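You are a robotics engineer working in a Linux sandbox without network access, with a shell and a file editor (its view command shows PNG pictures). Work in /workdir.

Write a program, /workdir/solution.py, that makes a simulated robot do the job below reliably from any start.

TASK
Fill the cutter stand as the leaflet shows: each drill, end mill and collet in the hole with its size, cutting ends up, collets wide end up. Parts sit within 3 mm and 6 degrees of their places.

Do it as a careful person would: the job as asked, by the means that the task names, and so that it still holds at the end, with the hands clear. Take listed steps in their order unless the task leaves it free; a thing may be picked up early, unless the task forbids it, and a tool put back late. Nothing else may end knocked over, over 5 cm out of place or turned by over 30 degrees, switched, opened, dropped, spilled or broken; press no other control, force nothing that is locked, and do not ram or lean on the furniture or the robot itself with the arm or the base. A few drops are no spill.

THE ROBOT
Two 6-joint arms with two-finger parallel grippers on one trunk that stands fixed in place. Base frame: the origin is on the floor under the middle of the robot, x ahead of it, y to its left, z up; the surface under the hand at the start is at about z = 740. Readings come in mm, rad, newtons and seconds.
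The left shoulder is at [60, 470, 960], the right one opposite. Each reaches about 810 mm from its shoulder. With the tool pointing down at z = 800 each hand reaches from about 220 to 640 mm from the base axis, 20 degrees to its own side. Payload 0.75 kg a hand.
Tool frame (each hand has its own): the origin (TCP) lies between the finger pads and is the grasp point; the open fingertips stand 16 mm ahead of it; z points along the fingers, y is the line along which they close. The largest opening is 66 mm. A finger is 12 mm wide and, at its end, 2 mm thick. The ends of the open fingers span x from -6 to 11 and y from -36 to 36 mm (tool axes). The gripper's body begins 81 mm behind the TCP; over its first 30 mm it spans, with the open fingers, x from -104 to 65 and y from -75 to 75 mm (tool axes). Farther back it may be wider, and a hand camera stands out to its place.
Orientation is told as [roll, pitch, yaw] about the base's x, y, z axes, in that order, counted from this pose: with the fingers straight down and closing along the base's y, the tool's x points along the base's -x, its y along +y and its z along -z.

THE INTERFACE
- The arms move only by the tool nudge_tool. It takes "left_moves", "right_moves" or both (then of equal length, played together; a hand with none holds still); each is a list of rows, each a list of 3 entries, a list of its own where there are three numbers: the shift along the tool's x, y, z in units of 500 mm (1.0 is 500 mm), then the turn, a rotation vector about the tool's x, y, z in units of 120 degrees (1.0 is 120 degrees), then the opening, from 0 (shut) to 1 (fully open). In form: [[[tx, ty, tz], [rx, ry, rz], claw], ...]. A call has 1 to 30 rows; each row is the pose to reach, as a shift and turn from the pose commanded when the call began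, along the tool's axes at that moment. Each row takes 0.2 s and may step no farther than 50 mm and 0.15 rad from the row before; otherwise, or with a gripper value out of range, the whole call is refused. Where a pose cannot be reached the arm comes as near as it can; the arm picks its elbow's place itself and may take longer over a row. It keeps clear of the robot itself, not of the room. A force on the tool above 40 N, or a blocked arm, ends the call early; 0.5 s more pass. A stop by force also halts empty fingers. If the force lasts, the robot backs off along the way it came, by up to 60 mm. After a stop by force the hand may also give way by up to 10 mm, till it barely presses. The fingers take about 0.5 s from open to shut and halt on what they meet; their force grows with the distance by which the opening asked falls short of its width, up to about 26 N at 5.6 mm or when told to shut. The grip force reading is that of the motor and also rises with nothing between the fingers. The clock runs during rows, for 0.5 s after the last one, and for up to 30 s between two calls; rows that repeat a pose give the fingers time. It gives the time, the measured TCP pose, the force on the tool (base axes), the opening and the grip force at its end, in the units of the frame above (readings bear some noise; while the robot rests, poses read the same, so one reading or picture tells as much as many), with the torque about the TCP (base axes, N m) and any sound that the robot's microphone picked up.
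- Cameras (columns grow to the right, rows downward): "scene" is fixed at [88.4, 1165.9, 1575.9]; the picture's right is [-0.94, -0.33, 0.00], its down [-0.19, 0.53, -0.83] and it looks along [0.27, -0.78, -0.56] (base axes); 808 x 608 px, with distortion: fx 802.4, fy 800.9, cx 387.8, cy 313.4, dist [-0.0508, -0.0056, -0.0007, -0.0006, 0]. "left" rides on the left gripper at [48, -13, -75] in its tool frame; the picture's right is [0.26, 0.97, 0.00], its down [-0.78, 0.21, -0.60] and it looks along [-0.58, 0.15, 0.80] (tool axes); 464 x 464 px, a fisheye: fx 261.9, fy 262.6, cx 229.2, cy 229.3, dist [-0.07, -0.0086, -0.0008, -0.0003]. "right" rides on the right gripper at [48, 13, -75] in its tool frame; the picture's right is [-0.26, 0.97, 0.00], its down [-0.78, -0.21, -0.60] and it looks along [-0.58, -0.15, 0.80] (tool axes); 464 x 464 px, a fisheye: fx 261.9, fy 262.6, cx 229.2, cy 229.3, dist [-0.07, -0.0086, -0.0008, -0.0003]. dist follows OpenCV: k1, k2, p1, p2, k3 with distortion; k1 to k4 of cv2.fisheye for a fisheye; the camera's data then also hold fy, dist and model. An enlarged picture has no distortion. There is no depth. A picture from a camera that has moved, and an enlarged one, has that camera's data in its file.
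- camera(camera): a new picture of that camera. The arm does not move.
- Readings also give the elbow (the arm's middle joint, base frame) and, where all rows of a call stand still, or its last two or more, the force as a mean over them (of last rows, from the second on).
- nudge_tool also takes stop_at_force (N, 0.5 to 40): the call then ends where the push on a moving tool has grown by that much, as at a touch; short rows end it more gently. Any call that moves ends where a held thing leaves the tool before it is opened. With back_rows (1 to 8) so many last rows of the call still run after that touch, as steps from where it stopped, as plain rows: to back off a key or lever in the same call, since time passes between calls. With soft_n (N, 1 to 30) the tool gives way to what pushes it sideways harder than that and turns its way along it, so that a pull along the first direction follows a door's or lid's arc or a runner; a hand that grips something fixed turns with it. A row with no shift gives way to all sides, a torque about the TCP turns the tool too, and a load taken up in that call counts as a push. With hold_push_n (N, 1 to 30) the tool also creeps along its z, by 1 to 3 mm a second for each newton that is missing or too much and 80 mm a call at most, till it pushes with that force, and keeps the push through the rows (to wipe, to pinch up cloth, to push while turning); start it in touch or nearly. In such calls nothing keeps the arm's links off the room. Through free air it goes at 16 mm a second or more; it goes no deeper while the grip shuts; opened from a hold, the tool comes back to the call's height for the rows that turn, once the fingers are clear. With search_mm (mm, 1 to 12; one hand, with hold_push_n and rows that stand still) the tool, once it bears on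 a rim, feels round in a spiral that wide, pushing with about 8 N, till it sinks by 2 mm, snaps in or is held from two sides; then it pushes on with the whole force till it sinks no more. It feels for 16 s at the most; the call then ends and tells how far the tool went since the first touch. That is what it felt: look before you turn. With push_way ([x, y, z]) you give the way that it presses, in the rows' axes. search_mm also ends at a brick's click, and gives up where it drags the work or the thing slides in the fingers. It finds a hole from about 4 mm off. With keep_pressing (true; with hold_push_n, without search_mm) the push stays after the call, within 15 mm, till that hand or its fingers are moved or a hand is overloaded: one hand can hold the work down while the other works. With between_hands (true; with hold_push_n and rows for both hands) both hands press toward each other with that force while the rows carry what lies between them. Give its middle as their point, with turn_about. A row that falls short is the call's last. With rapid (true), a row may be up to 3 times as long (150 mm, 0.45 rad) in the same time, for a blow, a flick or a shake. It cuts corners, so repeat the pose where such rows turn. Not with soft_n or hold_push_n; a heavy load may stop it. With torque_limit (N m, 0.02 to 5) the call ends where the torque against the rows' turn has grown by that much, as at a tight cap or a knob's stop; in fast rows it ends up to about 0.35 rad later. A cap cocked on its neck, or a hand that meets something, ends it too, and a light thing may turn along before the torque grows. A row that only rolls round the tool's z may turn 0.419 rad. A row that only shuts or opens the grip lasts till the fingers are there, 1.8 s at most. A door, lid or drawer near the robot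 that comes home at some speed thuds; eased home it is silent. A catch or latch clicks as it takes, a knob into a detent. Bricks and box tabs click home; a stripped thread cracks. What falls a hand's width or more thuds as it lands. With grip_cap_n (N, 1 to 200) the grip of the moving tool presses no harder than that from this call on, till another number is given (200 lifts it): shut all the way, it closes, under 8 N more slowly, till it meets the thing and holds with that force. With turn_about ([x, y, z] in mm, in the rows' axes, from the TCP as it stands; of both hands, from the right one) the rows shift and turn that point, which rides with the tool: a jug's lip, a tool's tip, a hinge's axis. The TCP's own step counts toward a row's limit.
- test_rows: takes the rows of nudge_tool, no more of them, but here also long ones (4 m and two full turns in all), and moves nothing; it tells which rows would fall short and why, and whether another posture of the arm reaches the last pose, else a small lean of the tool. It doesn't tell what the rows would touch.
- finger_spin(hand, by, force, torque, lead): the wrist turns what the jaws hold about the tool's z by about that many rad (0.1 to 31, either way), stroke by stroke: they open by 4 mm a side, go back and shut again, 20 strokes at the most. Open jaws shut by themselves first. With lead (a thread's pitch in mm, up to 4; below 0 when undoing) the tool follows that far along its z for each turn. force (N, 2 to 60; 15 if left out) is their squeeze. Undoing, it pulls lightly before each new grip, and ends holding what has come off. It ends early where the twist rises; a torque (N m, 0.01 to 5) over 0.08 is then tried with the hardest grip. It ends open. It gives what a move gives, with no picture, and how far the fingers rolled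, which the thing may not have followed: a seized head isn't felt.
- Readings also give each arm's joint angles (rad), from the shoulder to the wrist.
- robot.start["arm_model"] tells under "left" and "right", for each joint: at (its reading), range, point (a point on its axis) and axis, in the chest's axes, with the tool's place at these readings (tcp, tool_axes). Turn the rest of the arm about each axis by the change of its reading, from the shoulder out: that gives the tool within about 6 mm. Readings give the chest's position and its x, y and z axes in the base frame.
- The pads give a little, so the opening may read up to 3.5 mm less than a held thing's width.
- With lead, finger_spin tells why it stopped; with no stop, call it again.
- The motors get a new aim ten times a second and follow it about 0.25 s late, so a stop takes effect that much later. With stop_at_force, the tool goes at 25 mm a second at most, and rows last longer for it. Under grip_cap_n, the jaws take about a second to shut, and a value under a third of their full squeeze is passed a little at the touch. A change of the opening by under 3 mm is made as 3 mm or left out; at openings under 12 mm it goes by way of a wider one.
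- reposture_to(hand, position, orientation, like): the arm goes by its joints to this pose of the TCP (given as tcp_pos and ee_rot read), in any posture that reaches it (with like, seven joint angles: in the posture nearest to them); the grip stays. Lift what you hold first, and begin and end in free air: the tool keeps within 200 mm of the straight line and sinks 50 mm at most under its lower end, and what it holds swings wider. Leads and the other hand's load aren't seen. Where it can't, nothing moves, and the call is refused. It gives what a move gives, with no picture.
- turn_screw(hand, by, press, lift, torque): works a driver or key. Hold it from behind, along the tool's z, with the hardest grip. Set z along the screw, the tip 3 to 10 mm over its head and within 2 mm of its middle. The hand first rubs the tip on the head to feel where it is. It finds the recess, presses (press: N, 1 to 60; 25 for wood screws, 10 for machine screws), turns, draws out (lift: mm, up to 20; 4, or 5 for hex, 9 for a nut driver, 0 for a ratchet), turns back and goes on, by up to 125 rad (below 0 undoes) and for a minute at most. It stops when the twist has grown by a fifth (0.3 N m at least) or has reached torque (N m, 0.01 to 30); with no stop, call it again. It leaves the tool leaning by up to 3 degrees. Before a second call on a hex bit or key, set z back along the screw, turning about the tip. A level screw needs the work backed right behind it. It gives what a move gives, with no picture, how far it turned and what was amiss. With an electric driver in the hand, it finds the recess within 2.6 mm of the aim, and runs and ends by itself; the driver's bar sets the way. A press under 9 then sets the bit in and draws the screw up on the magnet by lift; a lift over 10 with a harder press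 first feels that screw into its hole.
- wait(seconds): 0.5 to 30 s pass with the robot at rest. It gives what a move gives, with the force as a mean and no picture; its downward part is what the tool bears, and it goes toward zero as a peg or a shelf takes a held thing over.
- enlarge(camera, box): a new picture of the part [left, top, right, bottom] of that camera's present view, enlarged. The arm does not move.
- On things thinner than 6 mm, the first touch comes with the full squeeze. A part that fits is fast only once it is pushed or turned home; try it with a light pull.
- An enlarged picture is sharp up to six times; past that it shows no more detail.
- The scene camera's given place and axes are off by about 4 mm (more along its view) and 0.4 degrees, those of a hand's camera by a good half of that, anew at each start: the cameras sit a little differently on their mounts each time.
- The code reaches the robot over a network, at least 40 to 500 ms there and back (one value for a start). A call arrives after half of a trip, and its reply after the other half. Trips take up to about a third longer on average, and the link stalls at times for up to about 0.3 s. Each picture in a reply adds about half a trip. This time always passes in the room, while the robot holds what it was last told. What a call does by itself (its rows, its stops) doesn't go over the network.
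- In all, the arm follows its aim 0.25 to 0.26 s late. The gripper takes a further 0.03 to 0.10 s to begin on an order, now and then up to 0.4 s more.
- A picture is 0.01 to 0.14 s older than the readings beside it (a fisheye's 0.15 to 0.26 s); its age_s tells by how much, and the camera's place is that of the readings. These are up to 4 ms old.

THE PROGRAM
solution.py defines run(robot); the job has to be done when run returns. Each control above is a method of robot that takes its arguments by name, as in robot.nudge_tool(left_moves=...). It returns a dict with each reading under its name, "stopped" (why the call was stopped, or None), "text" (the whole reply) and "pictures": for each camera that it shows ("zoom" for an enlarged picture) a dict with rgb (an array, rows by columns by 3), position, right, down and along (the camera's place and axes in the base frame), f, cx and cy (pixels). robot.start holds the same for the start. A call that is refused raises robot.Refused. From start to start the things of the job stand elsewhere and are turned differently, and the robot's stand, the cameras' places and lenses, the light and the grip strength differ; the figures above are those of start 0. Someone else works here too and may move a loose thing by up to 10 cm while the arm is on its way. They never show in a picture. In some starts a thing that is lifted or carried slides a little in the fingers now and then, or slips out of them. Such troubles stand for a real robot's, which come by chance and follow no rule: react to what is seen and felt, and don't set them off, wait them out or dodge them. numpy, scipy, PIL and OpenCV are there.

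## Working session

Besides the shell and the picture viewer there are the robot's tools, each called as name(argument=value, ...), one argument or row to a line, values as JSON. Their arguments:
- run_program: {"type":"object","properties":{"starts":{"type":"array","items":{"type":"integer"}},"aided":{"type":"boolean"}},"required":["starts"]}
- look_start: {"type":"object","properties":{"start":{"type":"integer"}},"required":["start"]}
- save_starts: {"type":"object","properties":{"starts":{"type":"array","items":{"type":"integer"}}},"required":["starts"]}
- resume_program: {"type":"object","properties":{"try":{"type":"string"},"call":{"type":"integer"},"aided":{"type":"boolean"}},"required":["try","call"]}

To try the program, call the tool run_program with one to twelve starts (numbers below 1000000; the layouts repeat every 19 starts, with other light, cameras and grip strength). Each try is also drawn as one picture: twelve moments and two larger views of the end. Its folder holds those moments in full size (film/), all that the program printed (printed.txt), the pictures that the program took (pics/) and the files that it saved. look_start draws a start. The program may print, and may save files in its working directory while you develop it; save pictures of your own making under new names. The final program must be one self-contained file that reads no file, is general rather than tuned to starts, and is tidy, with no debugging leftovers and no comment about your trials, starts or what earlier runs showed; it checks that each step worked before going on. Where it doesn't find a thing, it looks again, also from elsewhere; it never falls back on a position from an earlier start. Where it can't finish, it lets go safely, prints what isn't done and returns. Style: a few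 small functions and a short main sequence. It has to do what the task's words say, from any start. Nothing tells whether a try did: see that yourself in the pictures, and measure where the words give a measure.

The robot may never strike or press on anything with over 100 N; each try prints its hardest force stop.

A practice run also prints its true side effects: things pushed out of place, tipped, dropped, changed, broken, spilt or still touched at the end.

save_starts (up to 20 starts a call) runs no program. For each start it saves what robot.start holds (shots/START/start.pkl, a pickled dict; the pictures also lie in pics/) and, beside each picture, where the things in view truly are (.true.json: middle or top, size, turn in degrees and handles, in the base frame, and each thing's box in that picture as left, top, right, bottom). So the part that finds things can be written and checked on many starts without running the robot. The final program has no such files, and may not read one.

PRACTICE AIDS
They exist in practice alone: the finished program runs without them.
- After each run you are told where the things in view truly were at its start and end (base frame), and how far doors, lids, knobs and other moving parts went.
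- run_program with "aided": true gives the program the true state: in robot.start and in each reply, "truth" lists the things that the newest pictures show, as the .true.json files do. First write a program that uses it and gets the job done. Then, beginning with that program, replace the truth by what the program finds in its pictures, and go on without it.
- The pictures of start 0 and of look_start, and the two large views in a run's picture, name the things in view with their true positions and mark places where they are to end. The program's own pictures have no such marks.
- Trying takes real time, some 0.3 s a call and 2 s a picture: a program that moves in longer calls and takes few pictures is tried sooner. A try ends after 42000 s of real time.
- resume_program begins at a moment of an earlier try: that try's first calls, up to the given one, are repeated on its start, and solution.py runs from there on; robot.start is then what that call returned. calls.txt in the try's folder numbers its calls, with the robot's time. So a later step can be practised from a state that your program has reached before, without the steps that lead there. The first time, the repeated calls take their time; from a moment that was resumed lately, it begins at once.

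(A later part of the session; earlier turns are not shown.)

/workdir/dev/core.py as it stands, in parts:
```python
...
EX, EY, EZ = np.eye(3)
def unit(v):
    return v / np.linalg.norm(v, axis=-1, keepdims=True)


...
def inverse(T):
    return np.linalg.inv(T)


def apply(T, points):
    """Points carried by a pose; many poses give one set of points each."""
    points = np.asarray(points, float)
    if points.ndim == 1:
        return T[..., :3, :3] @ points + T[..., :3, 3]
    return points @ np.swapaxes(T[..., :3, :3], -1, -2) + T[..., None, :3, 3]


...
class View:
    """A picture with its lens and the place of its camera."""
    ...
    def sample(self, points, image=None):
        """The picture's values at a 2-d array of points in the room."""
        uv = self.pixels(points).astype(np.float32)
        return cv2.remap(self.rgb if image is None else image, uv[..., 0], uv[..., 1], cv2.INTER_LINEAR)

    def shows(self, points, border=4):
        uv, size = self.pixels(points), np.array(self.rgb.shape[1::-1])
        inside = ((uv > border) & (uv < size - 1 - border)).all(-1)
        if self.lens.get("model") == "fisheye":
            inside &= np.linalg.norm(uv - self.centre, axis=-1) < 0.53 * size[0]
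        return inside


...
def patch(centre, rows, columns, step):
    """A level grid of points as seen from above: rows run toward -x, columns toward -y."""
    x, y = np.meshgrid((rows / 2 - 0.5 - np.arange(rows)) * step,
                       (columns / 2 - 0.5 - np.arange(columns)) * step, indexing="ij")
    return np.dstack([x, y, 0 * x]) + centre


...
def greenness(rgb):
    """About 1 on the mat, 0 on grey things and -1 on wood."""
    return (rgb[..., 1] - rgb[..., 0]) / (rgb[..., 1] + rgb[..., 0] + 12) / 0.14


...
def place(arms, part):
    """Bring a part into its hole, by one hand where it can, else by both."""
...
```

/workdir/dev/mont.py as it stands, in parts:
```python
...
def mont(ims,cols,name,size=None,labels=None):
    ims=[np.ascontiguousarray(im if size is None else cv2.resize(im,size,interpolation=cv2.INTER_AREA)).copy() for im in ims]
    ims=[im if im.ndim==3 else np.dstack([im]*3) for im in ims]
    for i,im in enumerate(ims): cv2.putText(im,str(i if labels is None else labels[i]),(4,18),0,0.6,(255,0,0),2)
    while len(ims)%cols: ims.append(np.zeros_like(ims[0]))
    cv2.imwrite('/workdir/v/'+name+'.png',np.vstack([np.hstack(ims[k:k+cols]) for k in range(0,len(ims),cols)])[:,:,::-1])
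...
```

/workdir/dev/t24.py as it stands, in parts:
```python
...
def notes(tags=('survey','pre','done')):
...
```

```bash
cd /workdir; cat src/60_steps.py dev/exp.py dev/exp_all.py dev/t24.py dev/build.py dev/mont.py dev/rec.py
```

```text
# ---------------------------------------------------------------- handling a part

def close_on(arm, part):
    """Shut the fingers on a part and check by their gap that they have it."""
    arm.grip(0)
    if not fits_gap(arm, part, 3.0 if arm.other.held is part else 1.0):
        gap = arm.reading("finger_gap")
        arm.grip(pick_opening(part))
        arm.slide(drawn_back(arm.tool(), 40))
        raise Trouble(f"the fingers shut to {gap} mm on the {part}")
    arm.held, arm.grasp = part, apply(inverse(arm.tool()), part.ends) * [1, 0, 1]


def fits_gap(arm, part, slack=2.5):
    return abs(arm.reading("finger_gap") + 1.2 - 2 * part.radius) < (3.0 if part.kind == COLLET else slack)


def let_go(arm, back=35):
    """Open the fingers and draw them off the part."""
    part, arm.held = arm.held, None
    arm.grip(release_opening(part))
    arm.slide(drawn_back(arm.tool(), back))


def take(arm, part, grasp):
    """Pick a part up from where it lies or stands."""
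    arm.grip(pick_opening(part))
    arm.go(shifted(pick_pose(arm, part, grasp)[0], 35 * EZ))
    check_place(arm, part)
    T = pick_pose(arm, part, grasp)[0]
    arm.slide(shifted(T, 12 * EZ))
    arm.slide(T, 4)
    close_on(arm, part)
    arm.slide(shifted(T, 40 * EZ), in_air=False)


def hand_over(giver, taker):
    part = giver.held
    turns = np.arange(0, 360, 30.0)
    grasp = max(grasps(part), key=lambda g: min(put_pose(taker, part, g, part.home())[1],
                                                hand_gaps(giver, taker, g, turns).max() / 8))
    G, offer = meeting(giver, taker, grasp)
    giver.go(G)
    check_grasp(giver)
    part.ends = apply(giver.tool(), giver.grasp)
    T = giver.tool() @ offer
    taker.grip(pick_opening(part))
    taker.go(drawn_back(T, 45))
    check_place(taker, part)
    taker.slide(drawn_back(T, 15))
    taker.slide(T, 4)
    close_on(taker, part)
    let_go(giver, 55)
    giver.park()


def enter_hole(arm, H, aside):
    """Lower the held part's foot a little way into its hole; tells whether it went in."""
    part = arm.held
    depth = HOLE_DEPTH[part.kind]
    arm.slide(shifted(H, (depth + 6) * EZ + aside), 3)
    arm.slide(shifted(H, (depth - 8) * EZ + aside), 2.5, in_air=False)
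    if apply(arm.tool(), arm.grasp[0])[2] < part.hole[2] - 4:
        return True
    arm.slide(shifted(H, (depth + 10) * EZ + aside), 4, in_air=False)
    return False


def insert(arm):
    """Stand the held part in its hole."""
    part = arm.held
    for attempt in range(8):
        H = put_pose(arm, part, arm.grasp, part.home())[0]
        arm.go(shifted(H, (HOLE_DEPTH[part.kind] + 12) * EZ))
        check_grasp(arm)
        H = put_pose(arm, part, arm.grasp, part.home())[0]
        if enter_hole(arm, H, np.zeros(3)):
            arm.slide(shifted(H, 3 * EZ), 4, in_air=False)
            part.ends = part.home()
            let_go(arm)
            check_place(arm, part)
            part.seated = True
            return
    raise Trouble(f"the {part} does not go into its hole")


def set_down(arm, ends):
    part = arm.held
    T = put_pose(arm, part, arm.grasp, ends)[0]
    arm.go(shifted(T, 25 * EZ))
    check_grasp(arm)
    T = put_pose(arm, part, arm.grasp, ends)[0]
    arm.slide(shifted(T, -1.5 * EZ), 3, in_air=False)
    part.ends = ends
    let_go(arm)


def relay_spot(giver, taker, part, grasp):
    """Where on the bare mat one hand can best stand a collet for the other."""
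    def worth(ends):
        moved = Part(part.kind, part.size, ends)
        room = min([rod_distance(ends.mean(0), *rod) for rod in giver.obstacles(part)] + [99])
        return min(put_pose(giver, part, grasp, ends)[1], room / 45,
                   max(pick_pose(taker, moved, g)[1] for g in grasps(part)))

    spots = [part.lying(np.array([x, y, 0.0]), EZ) for x in (-120, -150) for y in range(-150, 121, 45)]
    return max(spots, key=worth)


def place(arms, part):
    """Bring a part into its hole, by one hand where it can, else by both."""
    options = [(min(pick_pose(arm, part, g)[1], put_pose(arm, part, g, part.home())[1]), arm, g)
               for arm in arms for g in grasps(part)]
    score, arm, grasp = max(options, key=lambda o: o[0])
    if score < 0.3:
        passing = grasps(part) if part.kind == COLLET else passing_grasps(part)
        options = [(pick_pose(arm, part, g)[1], arm, g) for arm in arms for g in passing
                   if max(put_pose(arm.other, part, g, part.home())[1] for g in grasps(part)) > 0]
        _, arm, grasp = max(options, key=lambda o: o[0])
    arm.other.park()
    take(arm, part, grasp)
    if score >= 0.3:
        insert(arm)
    elif part.kind == COLLET:
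        set_down(arm, relay_spot(arm, arm.other, part, grasp))
        place(arms, part)
    else:
        hand_over(arm, arm.other)
        insert(arm.other)
import sys; sys.path.insert(0,'/workdir/dev')
from core import *
from rec import *
import core, time, traceback
np.set_printoptions(precision=2,suppress=True,linewidth=200)
def nominal(parts):
    P={(p.kind,p.size):p for p in parts}
    for d,y in {12:0,6:-40,16:-80,10:-120,14:-160,8:-200}.items():
        p=P[MILL,d]; p.ends=p.lying(np.array([39-p.length/2,y-183,11.8+.707*d]),EX)
    for d,y in {10:361,7:396,11:431,8:466,12:501,6:536,9:571}.items():
        p=P[DRILL,d]; p.ends=p.lying(np.array([{6:-84,7:-79,8:-76,9:-74,10:-72,11:-70,12:-68.5}[d]+39-p.length/2,y-183,11.8+.707*d]),EX)
    return P
W=dict(zip(range(6,17),'six seven eight nine ten eleven twelve thirteen fourteen fifteen sixteen'.split()))
def true_of(truth,p):
    n=f"{W[p.size]} millimetre {'jobber drill' if p.kind==DRILL else p.kind}"
    return next((t for t in truth or [] if t['name']==n),None)
def wrap(main):
    def run(robot):
        robot=Rec(robot); out=open('out.txt','w')
        def say(*a): print(f'[{len(robot.calls)}]',*a,file=out,flush=True)
        try: main(robot,say)
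        except Exception: say(traceback.format_exc())
        finally: robot.save()
    return run
import sys; sys.path.insert(0,'/workdir/dev')
from exp import *
def main(robot,say):
    parts=[Part(*k) for k in HOLES]; L,R=arms=[Arm(robot,s,parts) for s in('left','right')]; L.other,R.other=R,L
    S=stand_of(robot.start['truth'])+[.6,0,0]; locate_board(robot,arms); P=nominal(parts)
    def truth(p):
        for c in robot.calls[::-1][:3]:
            t=true_of(c[2].get('truth'),p)
            if t: return t
    def from_truth(p,t):
        c=np.array(t['centre'])-S
        if t['tilt']<8: p.ends=p.lying(c-p.length/2*EZ,EZ)
        else:
            ax=turn(EZ,np.radians(t['yaw']+90))@np.array([np.sin(np.radians(t['tilt'])),0,np.cos(np.radians(t['tilt']))]); p.ends=p.lying(c-p.length/2*ax,ax)
    for p in parts:
        t=true_of(robot.start['truth'],p)
        if t and p.kind==COLLET: from_truth(p,t)
    def snap(arm,tag,p,pts=None,**kw):
        v=arm.look(); t=truth(p) if p else None; tr=robot.calls[-1][2].get('truth'); z=arm.zoom(pts) if pts is not None else None
        robot.note(tag,side=arm.side,part=p and (p.kind,p.size),pic=v.lens,zoom=z and z.lens,place=v.place,zplace=z and z.place,eye=arm.eye(),grasp=arm.grasp if arm.held else None,
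                   ends=None if p is None else p.ends,true=t,truth=tr,S=S,opening=arm.reading('finger_gap'),**kw)
        return v,t
    for A in arms:
        calibrate(A); say('cal',A.side,len(A.sightings),A.errors[18:21])
        for x,y in ([(-60,230),(-60,350)] if A is L else [(-110,-120),(-110,-230),(-110,-340),(20,-220),(20,-340),(40,-60)]):
            R_=facing(*choices([0,-30,30,-60,60],[0,15,30,45],[0])); T=pose(R_,np.array([x,y,0])-R_@[0.05,0,1]/np.abs((R_@[0.05,0,1])[:,2:])*130)
            sc=np.minimum(joint_room(A.solve(T)),.25)+R_[:,2,2]*-.3+(clearance(T,A.balls(),A.obstacles())>30); A.go(T[sc.argmax()]); snap(A,'survey',None)
            for p in parts:
                t=truth(p)
                if t and p.kind==COLLET: from_truth(p,t)
        A.park()
    def ball(e,r): return np.array([q+s*v*(r+4) for q in e for s in(-1,1) for v in np.eye(3)])
    def check_place(arm,p):
        tag='offer' if arm.other.held is p else 'done' if np.allclose(p.ends,p.home()) else 'pre'
        v,t=snap(arm,tag,p,ball(p.ends,p.radius) if p.kind==COLLET or tag=='offer' else None)
        if t is None: say(' ',tag,p,'no truth'); return
        d=np.array(t['centre'])-S-p.ends.mean(0); say(' ',tag,arm.side[0],p,d,t['tilt'],'MOVED %s'%t if np.linalg.norm(d)>4 else '')
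        if tag=='pre' and np.linalg.norm(d)>2.5:
            from_truth(p,t); raise Trouble('moved')
    def check_grasp(arm):
        p=arm.held; e=apply(arm.tool(),arm.grasp)
        v,t=snap(arm,'held',p,ball([e[0],e[0]+min(30,p.length)*axis_of(e)],p.radius)); n=arm.learn(v,(3,),2); gap=arm.reading('finger_gap')
        if not fits_gap(arm,p): say('  LOST',p,gap,t); arm.held=None; raise Trouble('lost')
        if t is None: say('  held',p,'no truth'); return
        T=arm.tool(); e=apply(T,arm.grasp); d=np.array(t['centre'])-S-e.mean(0); dt=t['tilt']-np.degrees(np.arccos(axis_of(e)[2]))
        say('  held',arm.side[0],p,'tool',d@T[:3,:3],'dtilt %.1f'%dt,'gap',gap,'labels',n,'SLID' if np.linalg.norm(d)>3.3 or abs(dt)>4 else '')
        if np.linalg.norm(d)>1.8: arm.grasp=arm.grasp+(d@T[:3,:3])*[1,.7,1]
    core.check_place,core.check_grasp=check_place,check_grasp
    eh=core.enter_hole
    def enter_hole(arm,H,aside):
        ok=eh(arm,H,aside); say('   enter',ok,apply(arm.tool(),arm.grasp[0])-arm.held.hole); return ok
    core.enter_hole=lambda arm,H,aside: enter_hole(arm,H,np.append(np.random.randn(2)*.7,0))
    for key in [(DRILL,d) for d in (9,8,7,6,12,11,10)]+[(MILL,d) for d in range(16,5,-2)]+[(COLLET,d) for d in range(6,17,2)]:
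        p=P[key]
        for attempt in range(3):
            try:
                if p.ends is not None: place(arms,p)
                break
            except Trouble as e:
                say('TROUBLE',p,e,robot.calls[-1][2]['text'][-300:] if 'stopped' in str(e) else '')
                if str(e)=='moved': continue
                try:
                    for A in arms:
                        snap(A,'trouble',p)
                        A.slide(shifted(A.tool(),25*EZ),in_air=False)
                        if A.held and not fits_gap(A,p): A.held=None
                    pic=robot.camera(camera='scene'); t=true_of(pic.get('truth'),p); say('  now',t); robot.note('scene',pic=pic['pictures']['scene'],true=t)
                    if any(A.held for A in arms):
                        A=next(A for A in arms if A.held); insert(A); break
                    if t is None: p.ends=None
                    else: from_truth(p,t)
                    if t is not None and p.kind!=COLLET and abs(t['tilt']-90)>3: break
                except Trouble as e: say('AGAIN',e); return
    for A in arms: A.park()
run=wrap(main)
from t15 import *
import sys,os
np.set_printoptions(precision=2,suppress=True,linewidth=200)
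RUNS=('011_start0','011_start1','012_start2','012_start3','012_start5','012_start7','012_start14','012_start31')
def notes(tags=('survey','pre','done')):
    f='/workdir/dev/surv.pkl'
    if not os.path.exists(f):
        out=[]
        for r in RUNS:
            L=load(r)
            for n in L['notes']:
                if n['tag'] in('survey','pre','done'): n['run']=r; n['truth0']=L['start']['truth']; n['S']=n['S']+(r.startswith('011'))*np.array([.6,0,0]); out.append(n)
        pickle.dump(out,open(f,'wb'))
    return [n for n in pickle.load(open(f,'rb')) if n['tag'] in tags]
def foreign(view,grid):
    rgb=cv2.GaussianBlur(view.sample(grid),(0,0),.7)+4; ok=view.shows(grid)&within(grid,MAT,-5)
    uv=np.log(rgb[...,1:]/rgb[...,:2]); g=greenness(rgb)
    mat,wood=np.median(uv[ok&(g>.45)],0),np.median(uv[ok&(g<-.6)],0); lum=np.median(rgb[ok&(g>.45)][:,1])
    n=unit(mat-wood)[::-1]*[-1,1]; d=(uv-mat)@n
    print(mat,wood,-mat@n,lum)
    return rgb,d/(-mat@n),rgb[...,1]/lum
if __name__=='__main__':
    N=notes(('survey',)); ims=[]
    for i in (0,5,16,21,33,37,48,61):
        n=N[i]; v=View(n['pic'],n['place']); c=[-35,250,14] if i%8<2 else [10,-260,14]
        grid=patch(c,250,300,.8); rgb,d,l=foreign(v,grid)
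        ims+=[np.clip(rgb,0,255).astype(np.uint8),np.clip(np.dstack([d*200,-d*120,(.6-l)*600]),0,255).astype(np.uint8)]
    mont(ims,4,'a')
import glob
open('/workdir/dev/core.py','w').write(''.join(open(f).read() for f in sorted(glob.glob('/workdir/src/*.py'))))
import cv2, numpy as np
def mont(ims,cols,name,size=None,labels=None):
    ims=[np.ascontiguousarray(im if size is None else cv2.resize(im,size,interpolation=cv2.INTER_AREA)).copy() for im in ims]
    ims=[im if im.ndim==3 else np.dstack([im]*3) for im in ims]
    for i,im in enumerate(ims): cv2.putText(im,str(i if labels is None else labels[i]),(4,18),0,0.6,(255,0,0),2)
    while len(ims)%cols: ims.append(np.zeros_like(ims[0]))
    cv2.imwrite('/workdir/v/'+name+'.png',np.vstack([np.hstack(ims[k:k+cols]) for k in range(0,len(ims),cols)])[:,:,::-1])
def ortho(view,x0,x1,y0,y1,z,step=0.5,grid=20):
    from core import patch
    g=patch([(x0+x1)/2,(y0+y1)/2,z],int((x1-x0)/step),int((y1-y0)/step),step)
    im=(view.sample(g)*view.shows(g)[...,None]).astype(np.uint8).copy()
    if grid:
        ov=im.copy()
        for x in np.arange(np.ceil(x0/grid)*grid,x1,grid):
            r=int(round((x1-x)/step-.5)); cv2.line(ov,(0,r),(im.shape[1],r),(255,0,255),1); cv2.putText(im,'%d'%x,(0,r-2),0,.4,(255,255,0)); cv2.putText(ov,'%d'%x,(0,r-2),0,.4,(255,255,0))
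        for y in np.arange(np.ceil(y0/grid)*grid,y1,grid):
            c=int(round((y1-y)/step-.5)); cv2.line(ov,(c,0),(c,im.shape[0]),(255,0,255),1); cv2.putText(im,'%d'%y,(c+1,im.shape[0]-4),0,.35,(255,255,0)); cv2.putText(ov,'%d'%y,(c+1,im.shape[0]-4),0,.35,(255,255,0))
        im=cv2.addWeighted(im,.7,ov,.3,0)
    return im
COL=[(220,0,0),(0,150,0),(0,0,230),(200,140,0),(160,0,200),(0,170,170)]
def plot(series,w=300,h=380):
    im=np.full((h,w,3),255,np.uint8); X=np.concatenate([s[0] for s in series]); Y=np.concatenate([s[1] for s in series])
    fx=lambda x:(30+(x-X.min())/max(np.ptp(X),1e-9)*(w-40)); fy=lambda y:(h-20-(y-Y.min())/max(np.ptp(Y),1e-9)*(h-40))
    def ticks(A):
        st=10**np.floor(np.log10(max(np.ptp(A),1e-9)/2)); st*=5 if np.ptp(A)/st>12 else 1; return np.arange(np.ceil(A.min()/st)*st,A.max(),st)
    for t in ticks(X): cv2.line(im,(int(fx(t)),0),(int(fx(t)),h),(225,)*3); cv2.putText(im,'%g'%t,(int(fx(t))-8,h-5),0,.35,(0,0,0))
    for t in ticks(Y): cv2.line(im,(0,int(fy(t))),(w,int(fy(t))),(225,)*3); cv2.putText(im,'%g'%t,(0,int(fy(t))),0,.35,(0,0,0))
    for i,(x,y) in enumerate(series):
        P=np.c_[fx(np.asarray(x)),fy(np.asarray(y))].astype(np.int32); cv2.polylines(im,[P],False,COL[i%6],1,cv2.LINE_AA)
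        for p in P: cv2.circle(im,tuple(int(v) for v in p),1,COL[i%6],-1)
    return im
"""Development only: records every call of a run."""
import pickle, time, numpy as np
class Rec:
    def __init__(s,robot): s._r=robot; s.start=robot.start; s.Refused=robot.Refused; s.calls=[]; s.notes=[]
    def __getattr__(s,name):
        def f(**kw):
            r=getattr(s._r,name)(**kw); s.calls.append((name,kw,r)); return r
        return f
    def note(s,tag,**kw): s.notes.append(dict(kw,tag=tag,call=len(s.calls)))
    def save(s): pickle.dump(dict(start=s.start,calls=s.calls,notes=s.notes),open('log.pkl','wb'))
def stand_of(truth):
    return np.array([t for t in truth if t['name']=='twelve millimetre end mill'][0]['centre'])*[1,1,0]+[-39,183,754]
```

View /workdir/start0/pics/000_scene.png

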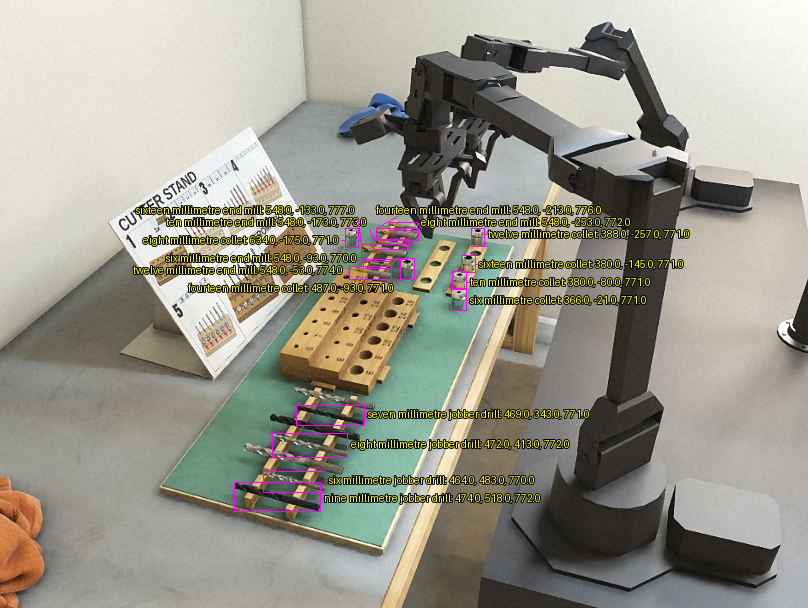

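```bash
cd /workdir/dev; cat t15.py | head -20; cat > t25.py <<'E'
from t24 import *
N=notes(('survey',))
mont([n['pic']['rgb'] for n in N[:8]]+[n['pic']['rgb'] for n in N[16:20]],4,'a')
for t in N[0]['truth0']: print(t['name'],np.array(t['centre'])-N[0]['S'],t['tilt'],t['yaw'])
E
python3 t25.py
```

```text
from shots import *
import sys
def load(r): return pickle.load(open(f'/workdir/runs/{r}/log.pkl','rb'))
if __name__=='__main__':
    L=load('012_start5'); N=[n for n in L['notes'] if n['tag']=='held']
    seen=set(); ims=[]; lab=[]
    for n in N:
        key=(n['part'],n['side'])
        if key in seen: continue
        seen.add(key); ims.append(n['pic']['rgb']); lab.append(f"{n['part'][0][:3]}{n['part'][1]}{n['side'][0]}")
    idx=[0,3,4,7,8,10,15,17,18,19,20,23]; print(lab)
    idx=[i for i in idx if i<len(ims)]
    mont([ims[i] for i in idx],4,'a',(400,400),[lab[i] for i in idx])
six millimetre collet [-143.6 -151.    17. ] 0 -143.0
eight millimetre collet [ 124.4 -305.    17. ] 0 -105.0
ten millimetre collet [-129.6 -210.    17. ] 0 -90.0
twelve millimetre collet [-121.6 -387.    17. ] 0 -177.0
fourteen millimetre collet [ -22.6 -223.    17. ] 0 131.0
sixteen millimetre collet [-129.6 -275.    17. ] 0 -90.0
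six millimetre end mill [  38.4 -223.    16. ] 90 -90.0
eight millimetre end mill [  38.4 -383.    18. ] 90 -90.0
ten millimetre end mill [  38.4 -303.    19. ] 90 -90.0
twelve millimetre end mill [  38.4 -183.    20. ] 90 -90.0
fourteen millimetre end mill [  38.4 -343.    22. ] 90 -90.0
sixteen millimetre end mill [  38.4 -263.    23. ] 90 -90.0
six millimetre jobber drill [-45.6 353.   16. ] 90 -90.0
seven millimetre jobber drill [-40.6 213.   17. ] 90 -90.0
eight millimetre jobber drill [-37.6 283.   18. ] 90 -90.0
nine millimetre jobber drill [-35.6 388.   18. ] 90 -90.0
```

View /workdir/v/a.png

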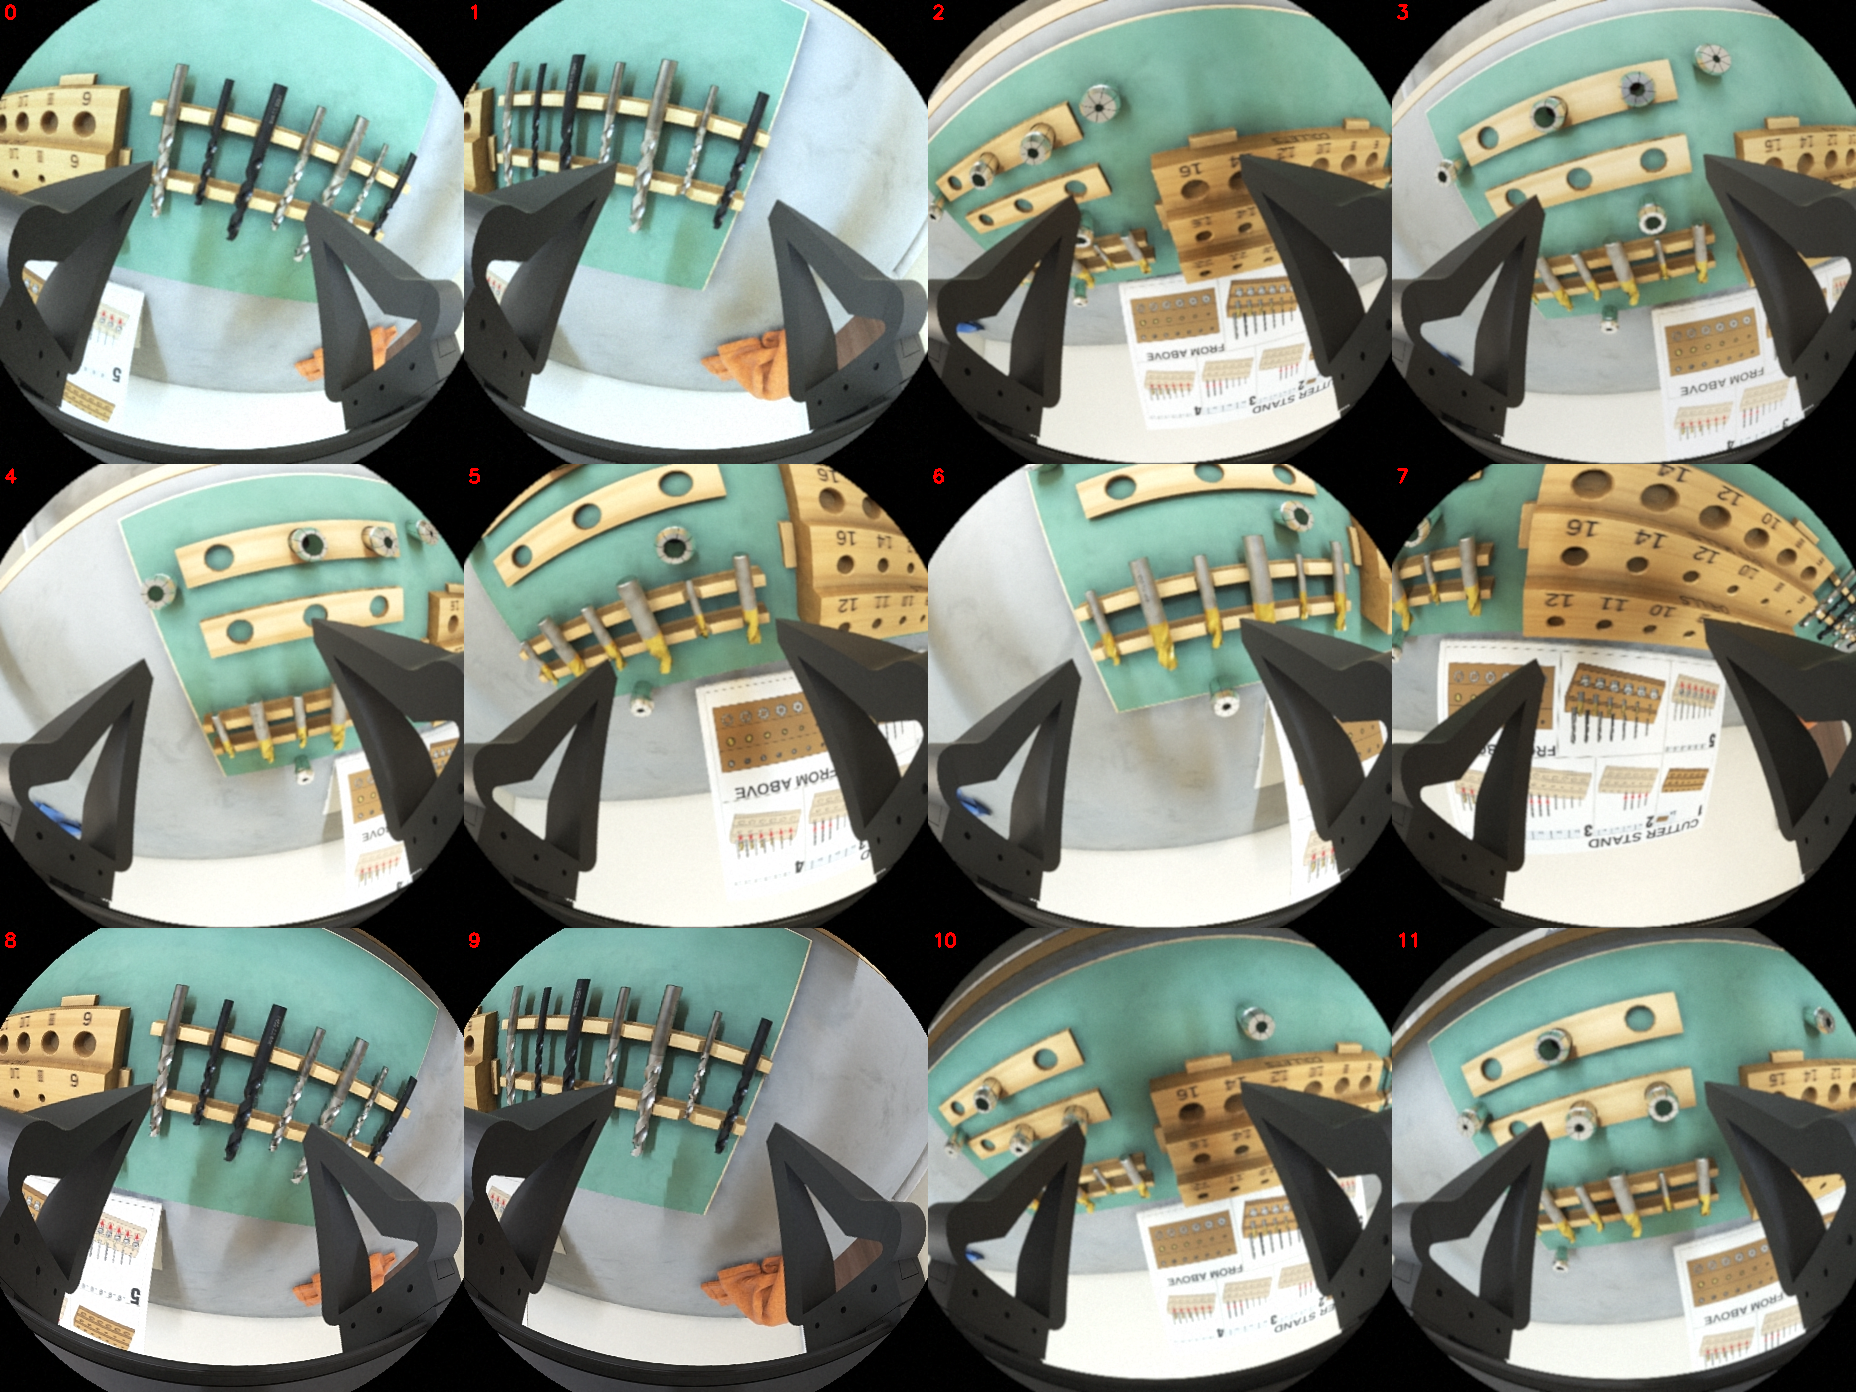

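```bash
cd /workdir/dev; cat > t25.py <<'E'
from t24 import *
N=[n for n in notes(('pre',)) if n['part'][0]==COLLET]
print(len(N),N[0]['zoom']['rgb'].shape,N[0]['zoom']['f'])
mont([n['zoom']['rgb'] for n in N[:24]],6,'a',(300,300),[f"{n['run'][4:]} {n['part'][1]}{n['side'][0]}" for n in N[:24]])
N=[n for n in notes(('done',)) if n['run']=='012_start5']
idx=[0,1,3,4,6,7,9,12,13,15,17,18]
mont([N[i]['pic']['rgb'] for i in idx],4,'b',(400,400),[str(N[i]['part']) for i in idx])
E
python3 t25.py
```

```text
25 (464, 464, 3) 998.2
```

View /workdir/v/a.png

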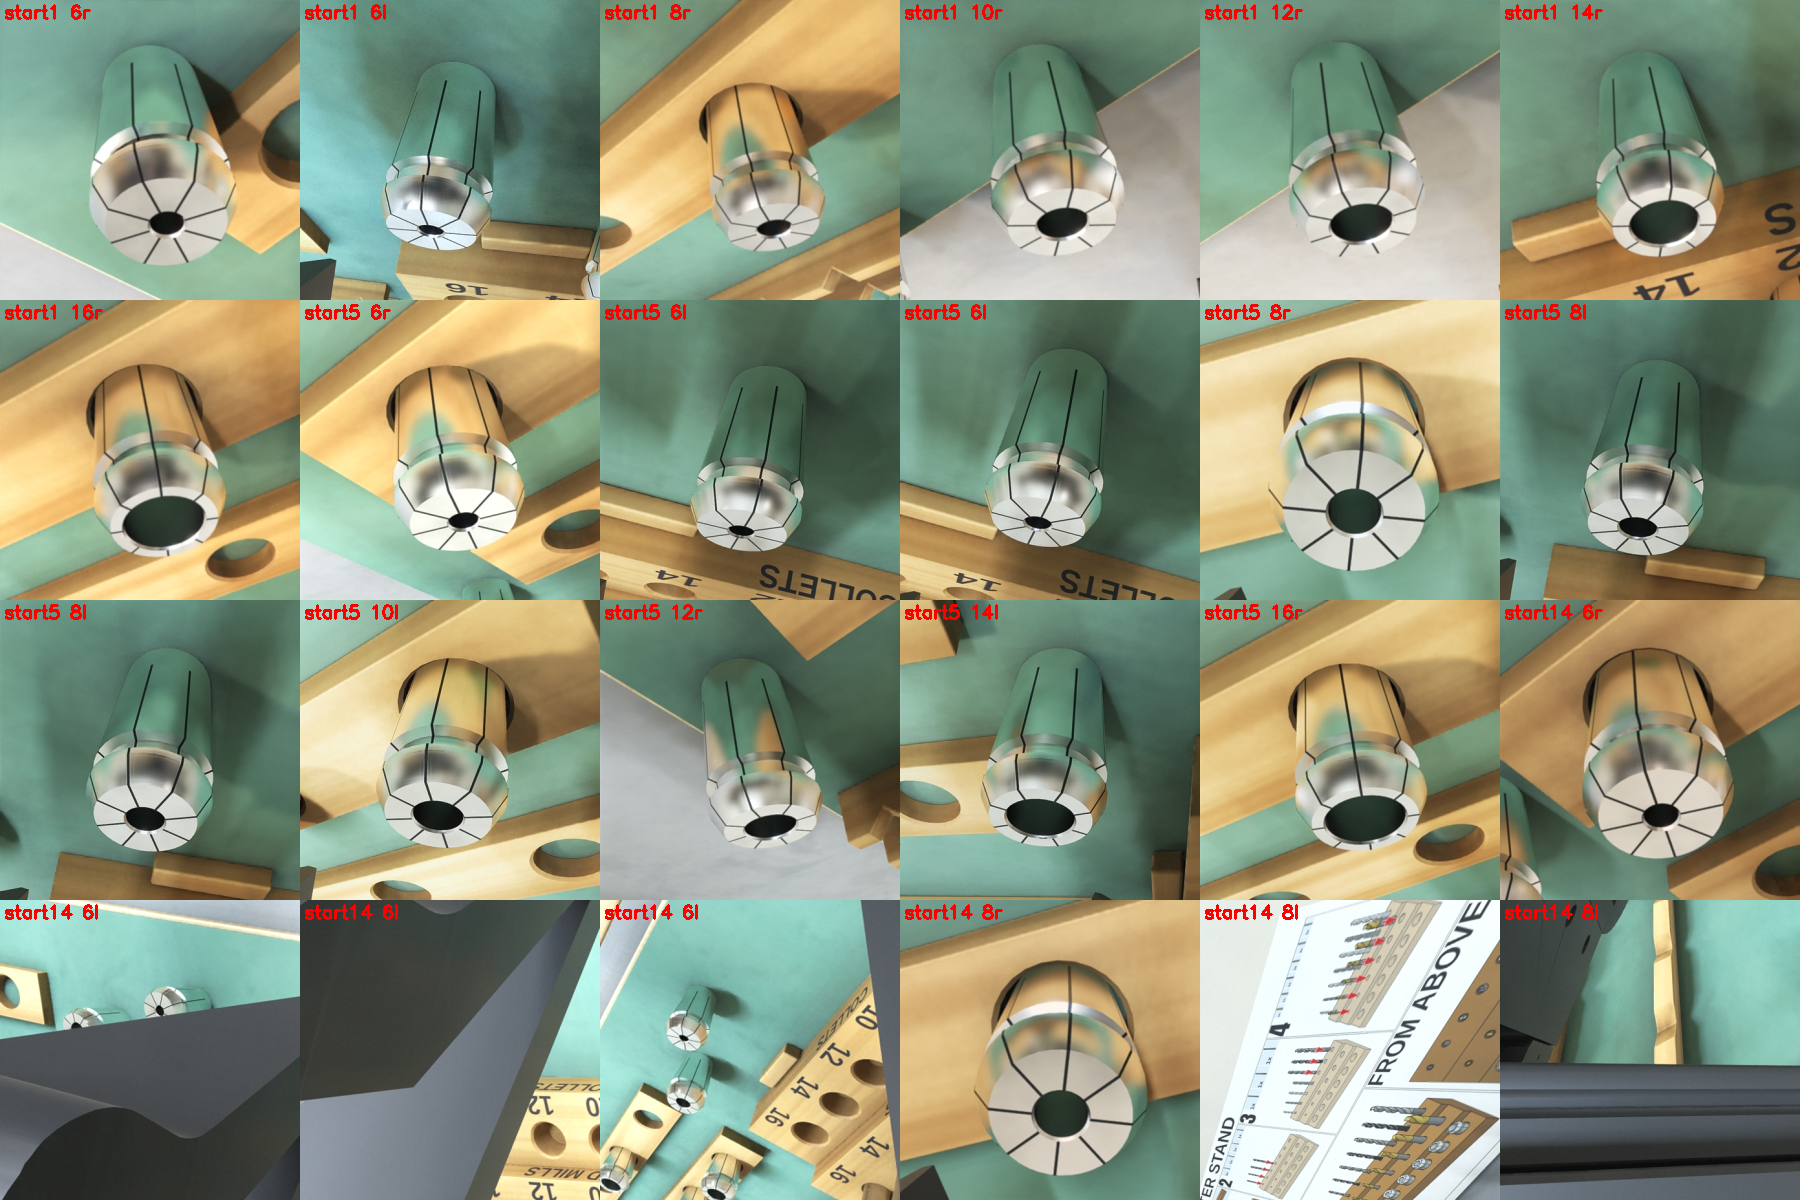

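View /workdir/v/b.png

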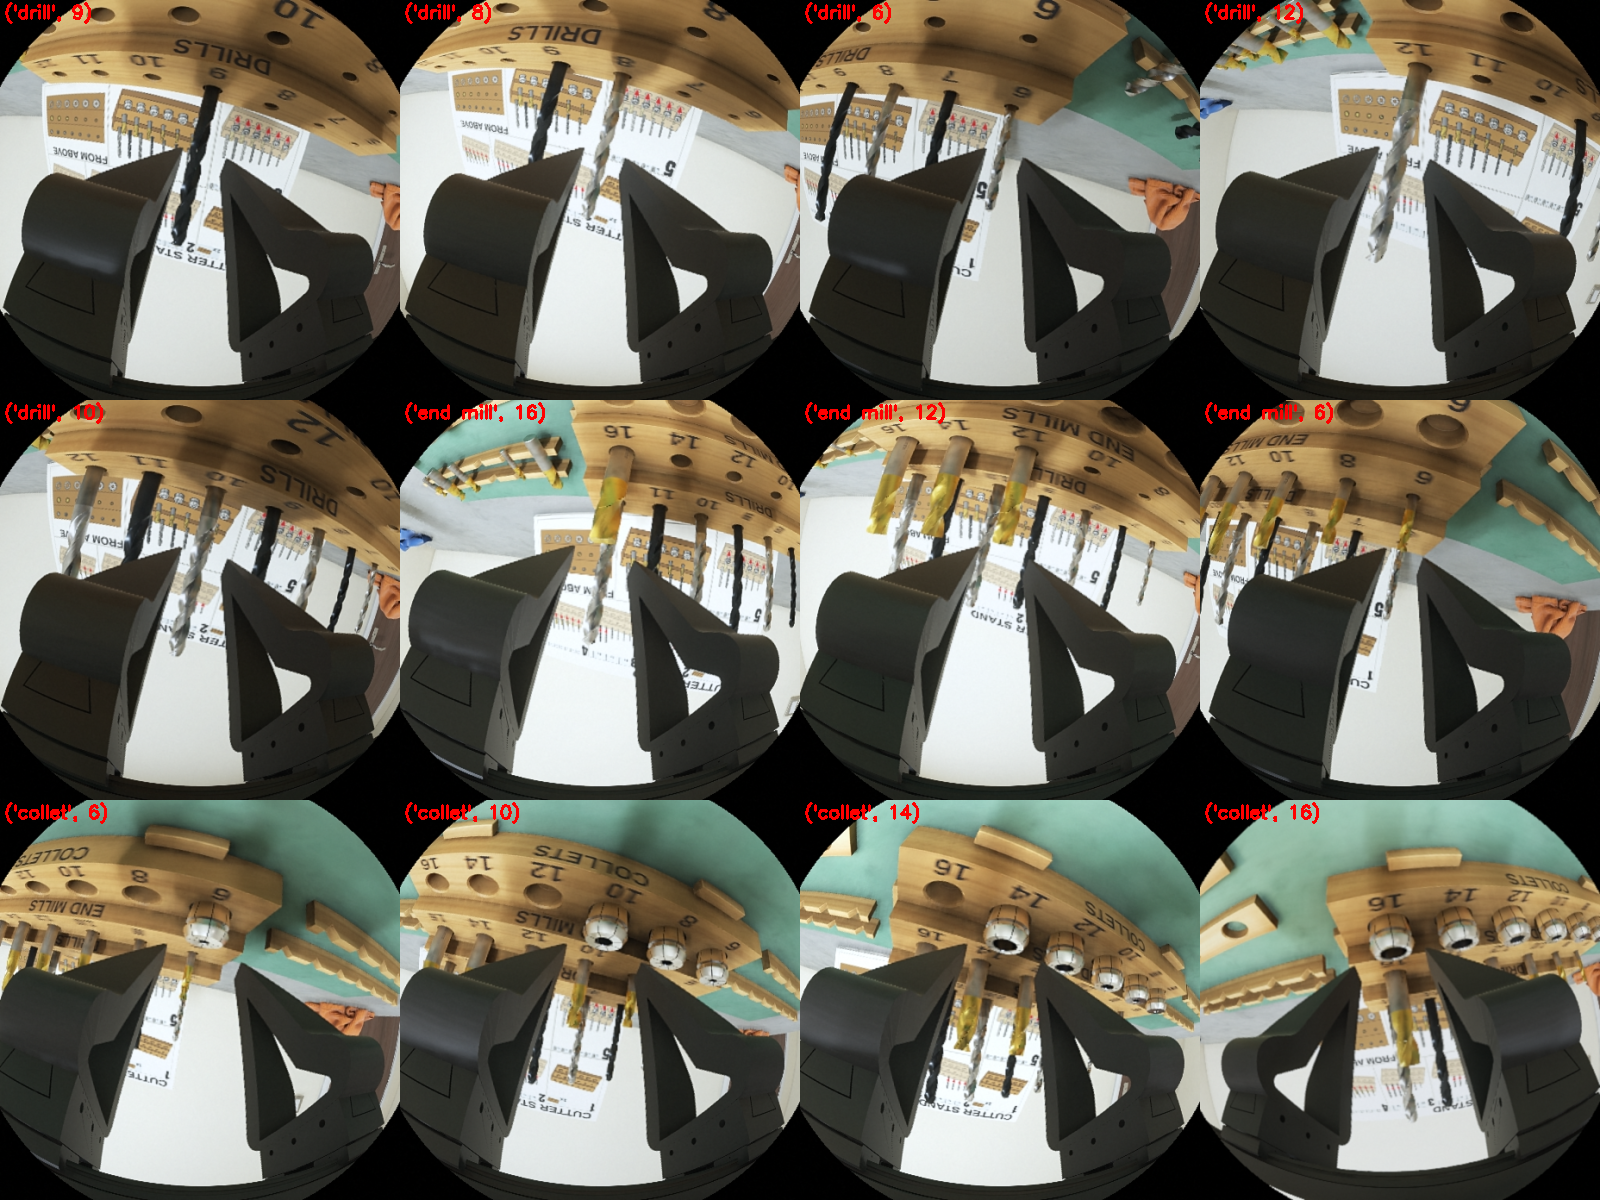

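```bash
cd /workdir/dev; cat > f1.py <<'E'
from t24 import *
def unhidden(view,points):
    eye=view.eye[:3,3]; p=apply(view.eye@inverse(view.place),points)-eye
    x,y=np.moveaxis(eye[:2]+p[...,:2]*(16-eye[2])/np.maximum(p[...,2:],1e-3),-1,0)
    return view.shows(points)&((x>13)|((np.abs(y)<view.opening/2-3)&(x>-70)))
def chroma(rgb):
    return np.log((rgb[...,1:]+4)/(rgb[...,:2]+4))
def tints(view):
    rgb=view.rgb[:200].reshape(-1,3); rgb=rgb[(rgb.max(1)>60)&(rgb.max(1)<245)]; g=greenness(rgb)
    return [np.median(chroma(rgb[m]),0) for m in (g>.45,g<-.6)]
def greyness(rgb,mat,wood):
    n=(mat-wood)[::-1]*[-1,1]
    return (chroma(rgb)-mat)@n/(-mat@n)
def vw(n,z=False):
    v=View(n['zoom'],n['zplace']) if z else View(n['pic'],n['place']); v.eye=n['eye']; v.opening=n['opening']; return v
@functools.cache
def collet_face(bore,step,blur):
    r=np.linalg.norm(patch([0,0,0],*[int(21/step)|1]*2,step),axis=2)
    return np.float32(1/(1+np.exp((bore/2+.1-r)/blur))),np.float32(r<10)
def find_collets(view,middle,reach,step,tint):
    grid=patch(np.append(middle[:2],34),*[int((2*reach+21)/step)|1]*2,step)
    rgb=view.sample(grid); red=np.ascontiguousarray(rgb[...,0]); ok=np.float32(unhidden(view,grid))
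    grey=np.float32(np.clip(greyness(rgb,*tint),0,1))
    found=[]
    maps=[]
    for bore in range(6,17,2):
        face,mask=collet_face(bore,step,.6*step)
        s=np.nan_to_num(cv2.matchTemplate(red,face,cv2.TM_CCOEFF_NORMED,mask=mask),posinf=0,neginf=0)
        ring=face*mask/np.sum(face*mask)
        g=cv2.matchTemplate(grey,ring,cv2.TM_CCORR); 
        maps.append(np.dstack([s,g,cv2.matchTemplate(ok,mask/mask.sum(),cv2.TM_CCORR),cv2.matchTemplate(red,ring,cv2.TM_CCORR)]))
    maps=np.array(maps); score=maps[...,0]*(maps[...,1]>.4)*(maps[...,2]>.99)*(maps[...,3]>40); best=score.max(0); h=len(face)//2
    for i,j in np.argwhere((best==cv2.dilate(best,np.ones((2*h+1,)*2)))&(best>.45)):
        k=score[:,i,j].argmax(); found.append((6+2*k,grid[i+h,j+h],maps[k,i,j]))
    return found
if __name__=='__main__':
    good=[];bad=[]
    for i,n in enumerate(notes(('survey',))):
        v=vw(n); T={int([k for k,w in W.items() if t['name'].startswith(w+' ')][0]):np.array(t['centre'])-n['S'] for t in n['truth0']+n['truth'] if 'collet' in t['name']}
        f=find_collets(v,v.place[:3,3],160,.7,tints(v))
        for b,p,m in f:
            k=min(T,key=lambda k:np.linalg.norm((T[k]-p)[:2])); d=(p-T[k])[:2]; el=np.degrees(np.arcsin(unit(v.place[:3,3]-p)[2]))
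            (good if np.linalg.norm(d)<7 else bad).append((i,b,k,*p[:2],*d,el,*m))
        for k,p in T.items():
            p=p+17*EZ
            if unhidden(v,p+np.array([[12,0,0],[-12,0,0],[0,12,0],[0,-12,0]])).all() and np.abs(p-v.place[:3,3])[:2].max()<150 and not any(np.linalg.norm((q-p)[:2])<7 for _,q,_ in f): print('missed',i,k,p)
    good,bad=np.array(good),np.array(bad)
    print(len(good),'wrong size',good[good[:,1]!=good[:,2]]); print('err sd',good[:,5:7].std(0),np.abs(good[:,5:7]).max(0)); print(good[np.argsort(good[:,8])[:15]]); print(np.sort(good[:,9])[:10],np.sort(good[:,11])[:10])
    print(len(bad)); print(bad[np.argsort(-bad[:,8])[:25]])
E
grep -n "import" t15.py shots.py | head; sed -i 's/^from t24 import \*/from t24 import *\nfrom exp import W,true_of,nominal/' f1.py; time python3 f1.py
```

```text
t15.py:1:from shots import *
t15.py:2:import sys
shots.py:1:import sys; sys.path.insert(0,'/workdir/dev')
shots.py:2:from core import *; from mont import *; import pickle,json,glob
91 wrong size [[   2.      8.     10.   -130.22 -209.21   -0.62    0.79   50.25    0.96    0.68    1.    169.81]
 [   3.     12.     14.    -24.18 -222.31   -1.58    0.69   53.91    0.97    0.76    1.    187.42]
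 [   6.      6.      8.    122.96 -304.71   -1.44    0.29   48.11    0.96    0.88    1.    228.14]
 [  11.      6.      8.    -63.76 -274.76    0.84    0.24   58.05    0.95    0.82    1.    199.83]
 [  11.     12.     14.   -109.96  -56.36    0.64   -3.36   46.09    0.62    0.58    1.    154.  ]
 [  13.      8.     10.    118.21 -248.1     0.81   -0.1    49.12    0.96    0.87    1.    212.74]
 [  14.     10.     12.    117.91 -309.28    1.51   -0.28   49.97    0.98    0.92    1.    231.58]
 [  18.      8.     10.   -123.61  -42.44   -1.01   -0.44   57.08    0.96    0.73    1.    176.51]
 [  19.     12.     14.    -65.92 -210.02   -1.32   -0.02   62.87    0.97    0.7     1.    179.11]
 [  21.     10.     14.    -62.47 -210.55    2.13   -0.55   76.16    0.73    0.79    0.99  182.25]
 [  22.     10.     12.    130.49 -381.83   -1.91    0.17   46.35    0.97    0.85    1.    199.27]
 [  36.     12.     14.    -94.93 -164.94   -0.33   -0.94   45.93    0.94    0.6     1.    139.8 ]
 [  46.      8.      6.    -86.58 -383.6     3.02   -0.6    62.75    0.54    0.95    0.99  228.63]]
err sd [0.84 0.62] [3.02 3.36]
[[  46.      8.      6.    -86.58 -383.6     3.02   -0.6    62.75    0.54    0.95    0.99  228.63]
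 [  11.     12.     14.   -109.96  -56.36    0.64   -3.36   46.09    0.62    0.58    1.    154.  ]
 [  21.     10.     14.    -62.47 -210.55    2.13   -0.55   76.16    0.73    0.79    0.99  182.25]
 [  52.      6.      6.   -128.95 -339.51    0.65    0.49   82.32    0.77    0.96    1.    159.33]
 [  19.      6.      6.    -98.82 -375.22   -2.22   -0.22   45.75    0.81    0.8     0.99  193.73]
 [  28.      6.      6.   -129.09 -340.17    0.51   -0.17   80.45    0.82    0.95    1.    123.25]
 [  36.      6.      6.   -129.23 -339.94    0.37    0.06   79.94    0.86    0.93    1.    137.1 ]
 [  35.     10.     10.   -129.26 -210.04    0.34   -0.04   81.53    0.92    0.91    1.    130.7 ]
 [  27.      6.      6.   -129.36 -339.66    0.24    0.34   52.66    0.93    0.84    1.    197.83]
 [  44.      6.      6.    -90.55 -383.53   -0.95   -0.53   64.04    0.93    0.79    1.    171.16]
 [   3.     10.     10.   -129.88 -209.71   -0.28    0.29   83.1     0.93    0.89    1.    138.49]
 [  27.     10.     10.   -113.96  -72.96   -0.36   -0.96   47.59    0.93    0.7     1.    150.93]
 [  60.      6.      6.   -156.34 -373.23    0.26   -0.23   75.35    0.93    0.94    1.    169.44]
 [   3.      6.      6.   -144.58 -151.61   -0.98   -0.61   69.22    0.94    0.81    1.    185.11]
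 [  61.      8.      8.    -63.43 -274.62    1.17    0.38   64.66    0.94    0.96    1.    175.33]]
[0.58 0.6  0.66 0.68 0.69 0.69 0.7  0.7  0.7  0.71] [111.49 123.25 130.7  135.61 137.1  138.49 139.75 139.8  143.64 146.39]
455
[[  54.     12.     12.    -40.68 -474.66   86.92  -86.66   45.97    0.8     0.9     1.    168.5 ]
 [  60.     10.      6.   -129.04 -474.03   27.56 -101.03   49.55    0.79    0.97    1.    183.36]
 [  33.     12.     14.    -98.97  493.79   -4.37  657.79   46.55    0.78    0.94    1.    198.81]
 [   9.     12.     14.    -98.63  494.96   11.97  547.96   47.75    0.77    1.      1.    186.84]
 [  14.     14.      6.    -65.49 -484.28   93.11 -127.28   45.86    0.77    0.89    1.    236.55]
 [  25.     12.     10.    -99.55  493.08   14.05  565.08   48.04    0.76    0.97    1.    220.78]
 [  52.      8.     12.   -166.05 -477.41  -38.45  -89.41   48.04    0.76    0.97    1.    221.75]
 [  25.     14.     10.    -71.55  436.38   42.05  508.38   58.92    0.75    0.99    1.    193.96]
 [  49.      8.     10.   -133.69  443.96  -11.09  567.96   56.22    0.75    0.94    1.    190.91]
 [  49.     12.     10.    -99.39  495.06   23.21  619.06   46.62    0.74    0.83    1.    152.06]
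 [   1.      8.      6.   -150.21  447.3    -6.61  598.3    54.77    0.73    0.87    1.    205.77]
 [  54.     12.     12.     -9.88 -469.06  117.72  -81.06   45.24    0.73    0.9     1.    166.33]
 [  20.     10.      6.   -130.26 -475.29  -33.66 -100.29   49.88    0.73    0.95    1.    203.3 ]
 [  54.     12.      8.     25.82 -385.76   90.42 -110.76   54.05    0.72    0.43    1.    155.27]
 [  17.     12.     10.   -100.51  493.77   22.09  535.77   47.29    0.72    0.97    1.    157.96]
 [  57.      8.     14.   -131.14  443.65    7.46  477.65   56.58    0.72    0.94    1.    187.07]
 [  24.     12.     10.    -93.72  372.81   19.88  444.81   47.88    0.71    0.6     1.    137.07]
 [  54.     14.     12.     10.42 -427.76  138.02  -39.76   50.3     0.71    0.91    1.    175.64]
 [   4.     10.     12.   -165.72 -477.93  -44.12  -90.93   48.45    0.7     0.93    1.    229.53]
 [   9.      8.     14.   -149.03  448.06  -38.43  501.06   55.14    0.7     1.      1.    200.43]
 [  41.     10.     14.    -98.23  498.59   27.37  617.59   47.69    0.69    0.99    1.    178.49]
 [  49.      8.     10.   -149.09  446.76  -26.49  570.76   54.43    0.69    0.95    1.    190.87]
 [  22.     12.     12.     28.99 -386.73 -103.41   -4.73   65.34    0.68    0.47    1.    153.89]
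 [  14.     10.     12.      8.01 -429.68 -108.39 -120.68   57.25    0.68    0.94    1.    250.65]
 [  54.      8.     12.      9.72 -463.46  137.32  -75.46   44.54    0.68    0.91    1.    167.51]]
real	0m21.893s
user	0m21.908s
sys	0m0.215s
```

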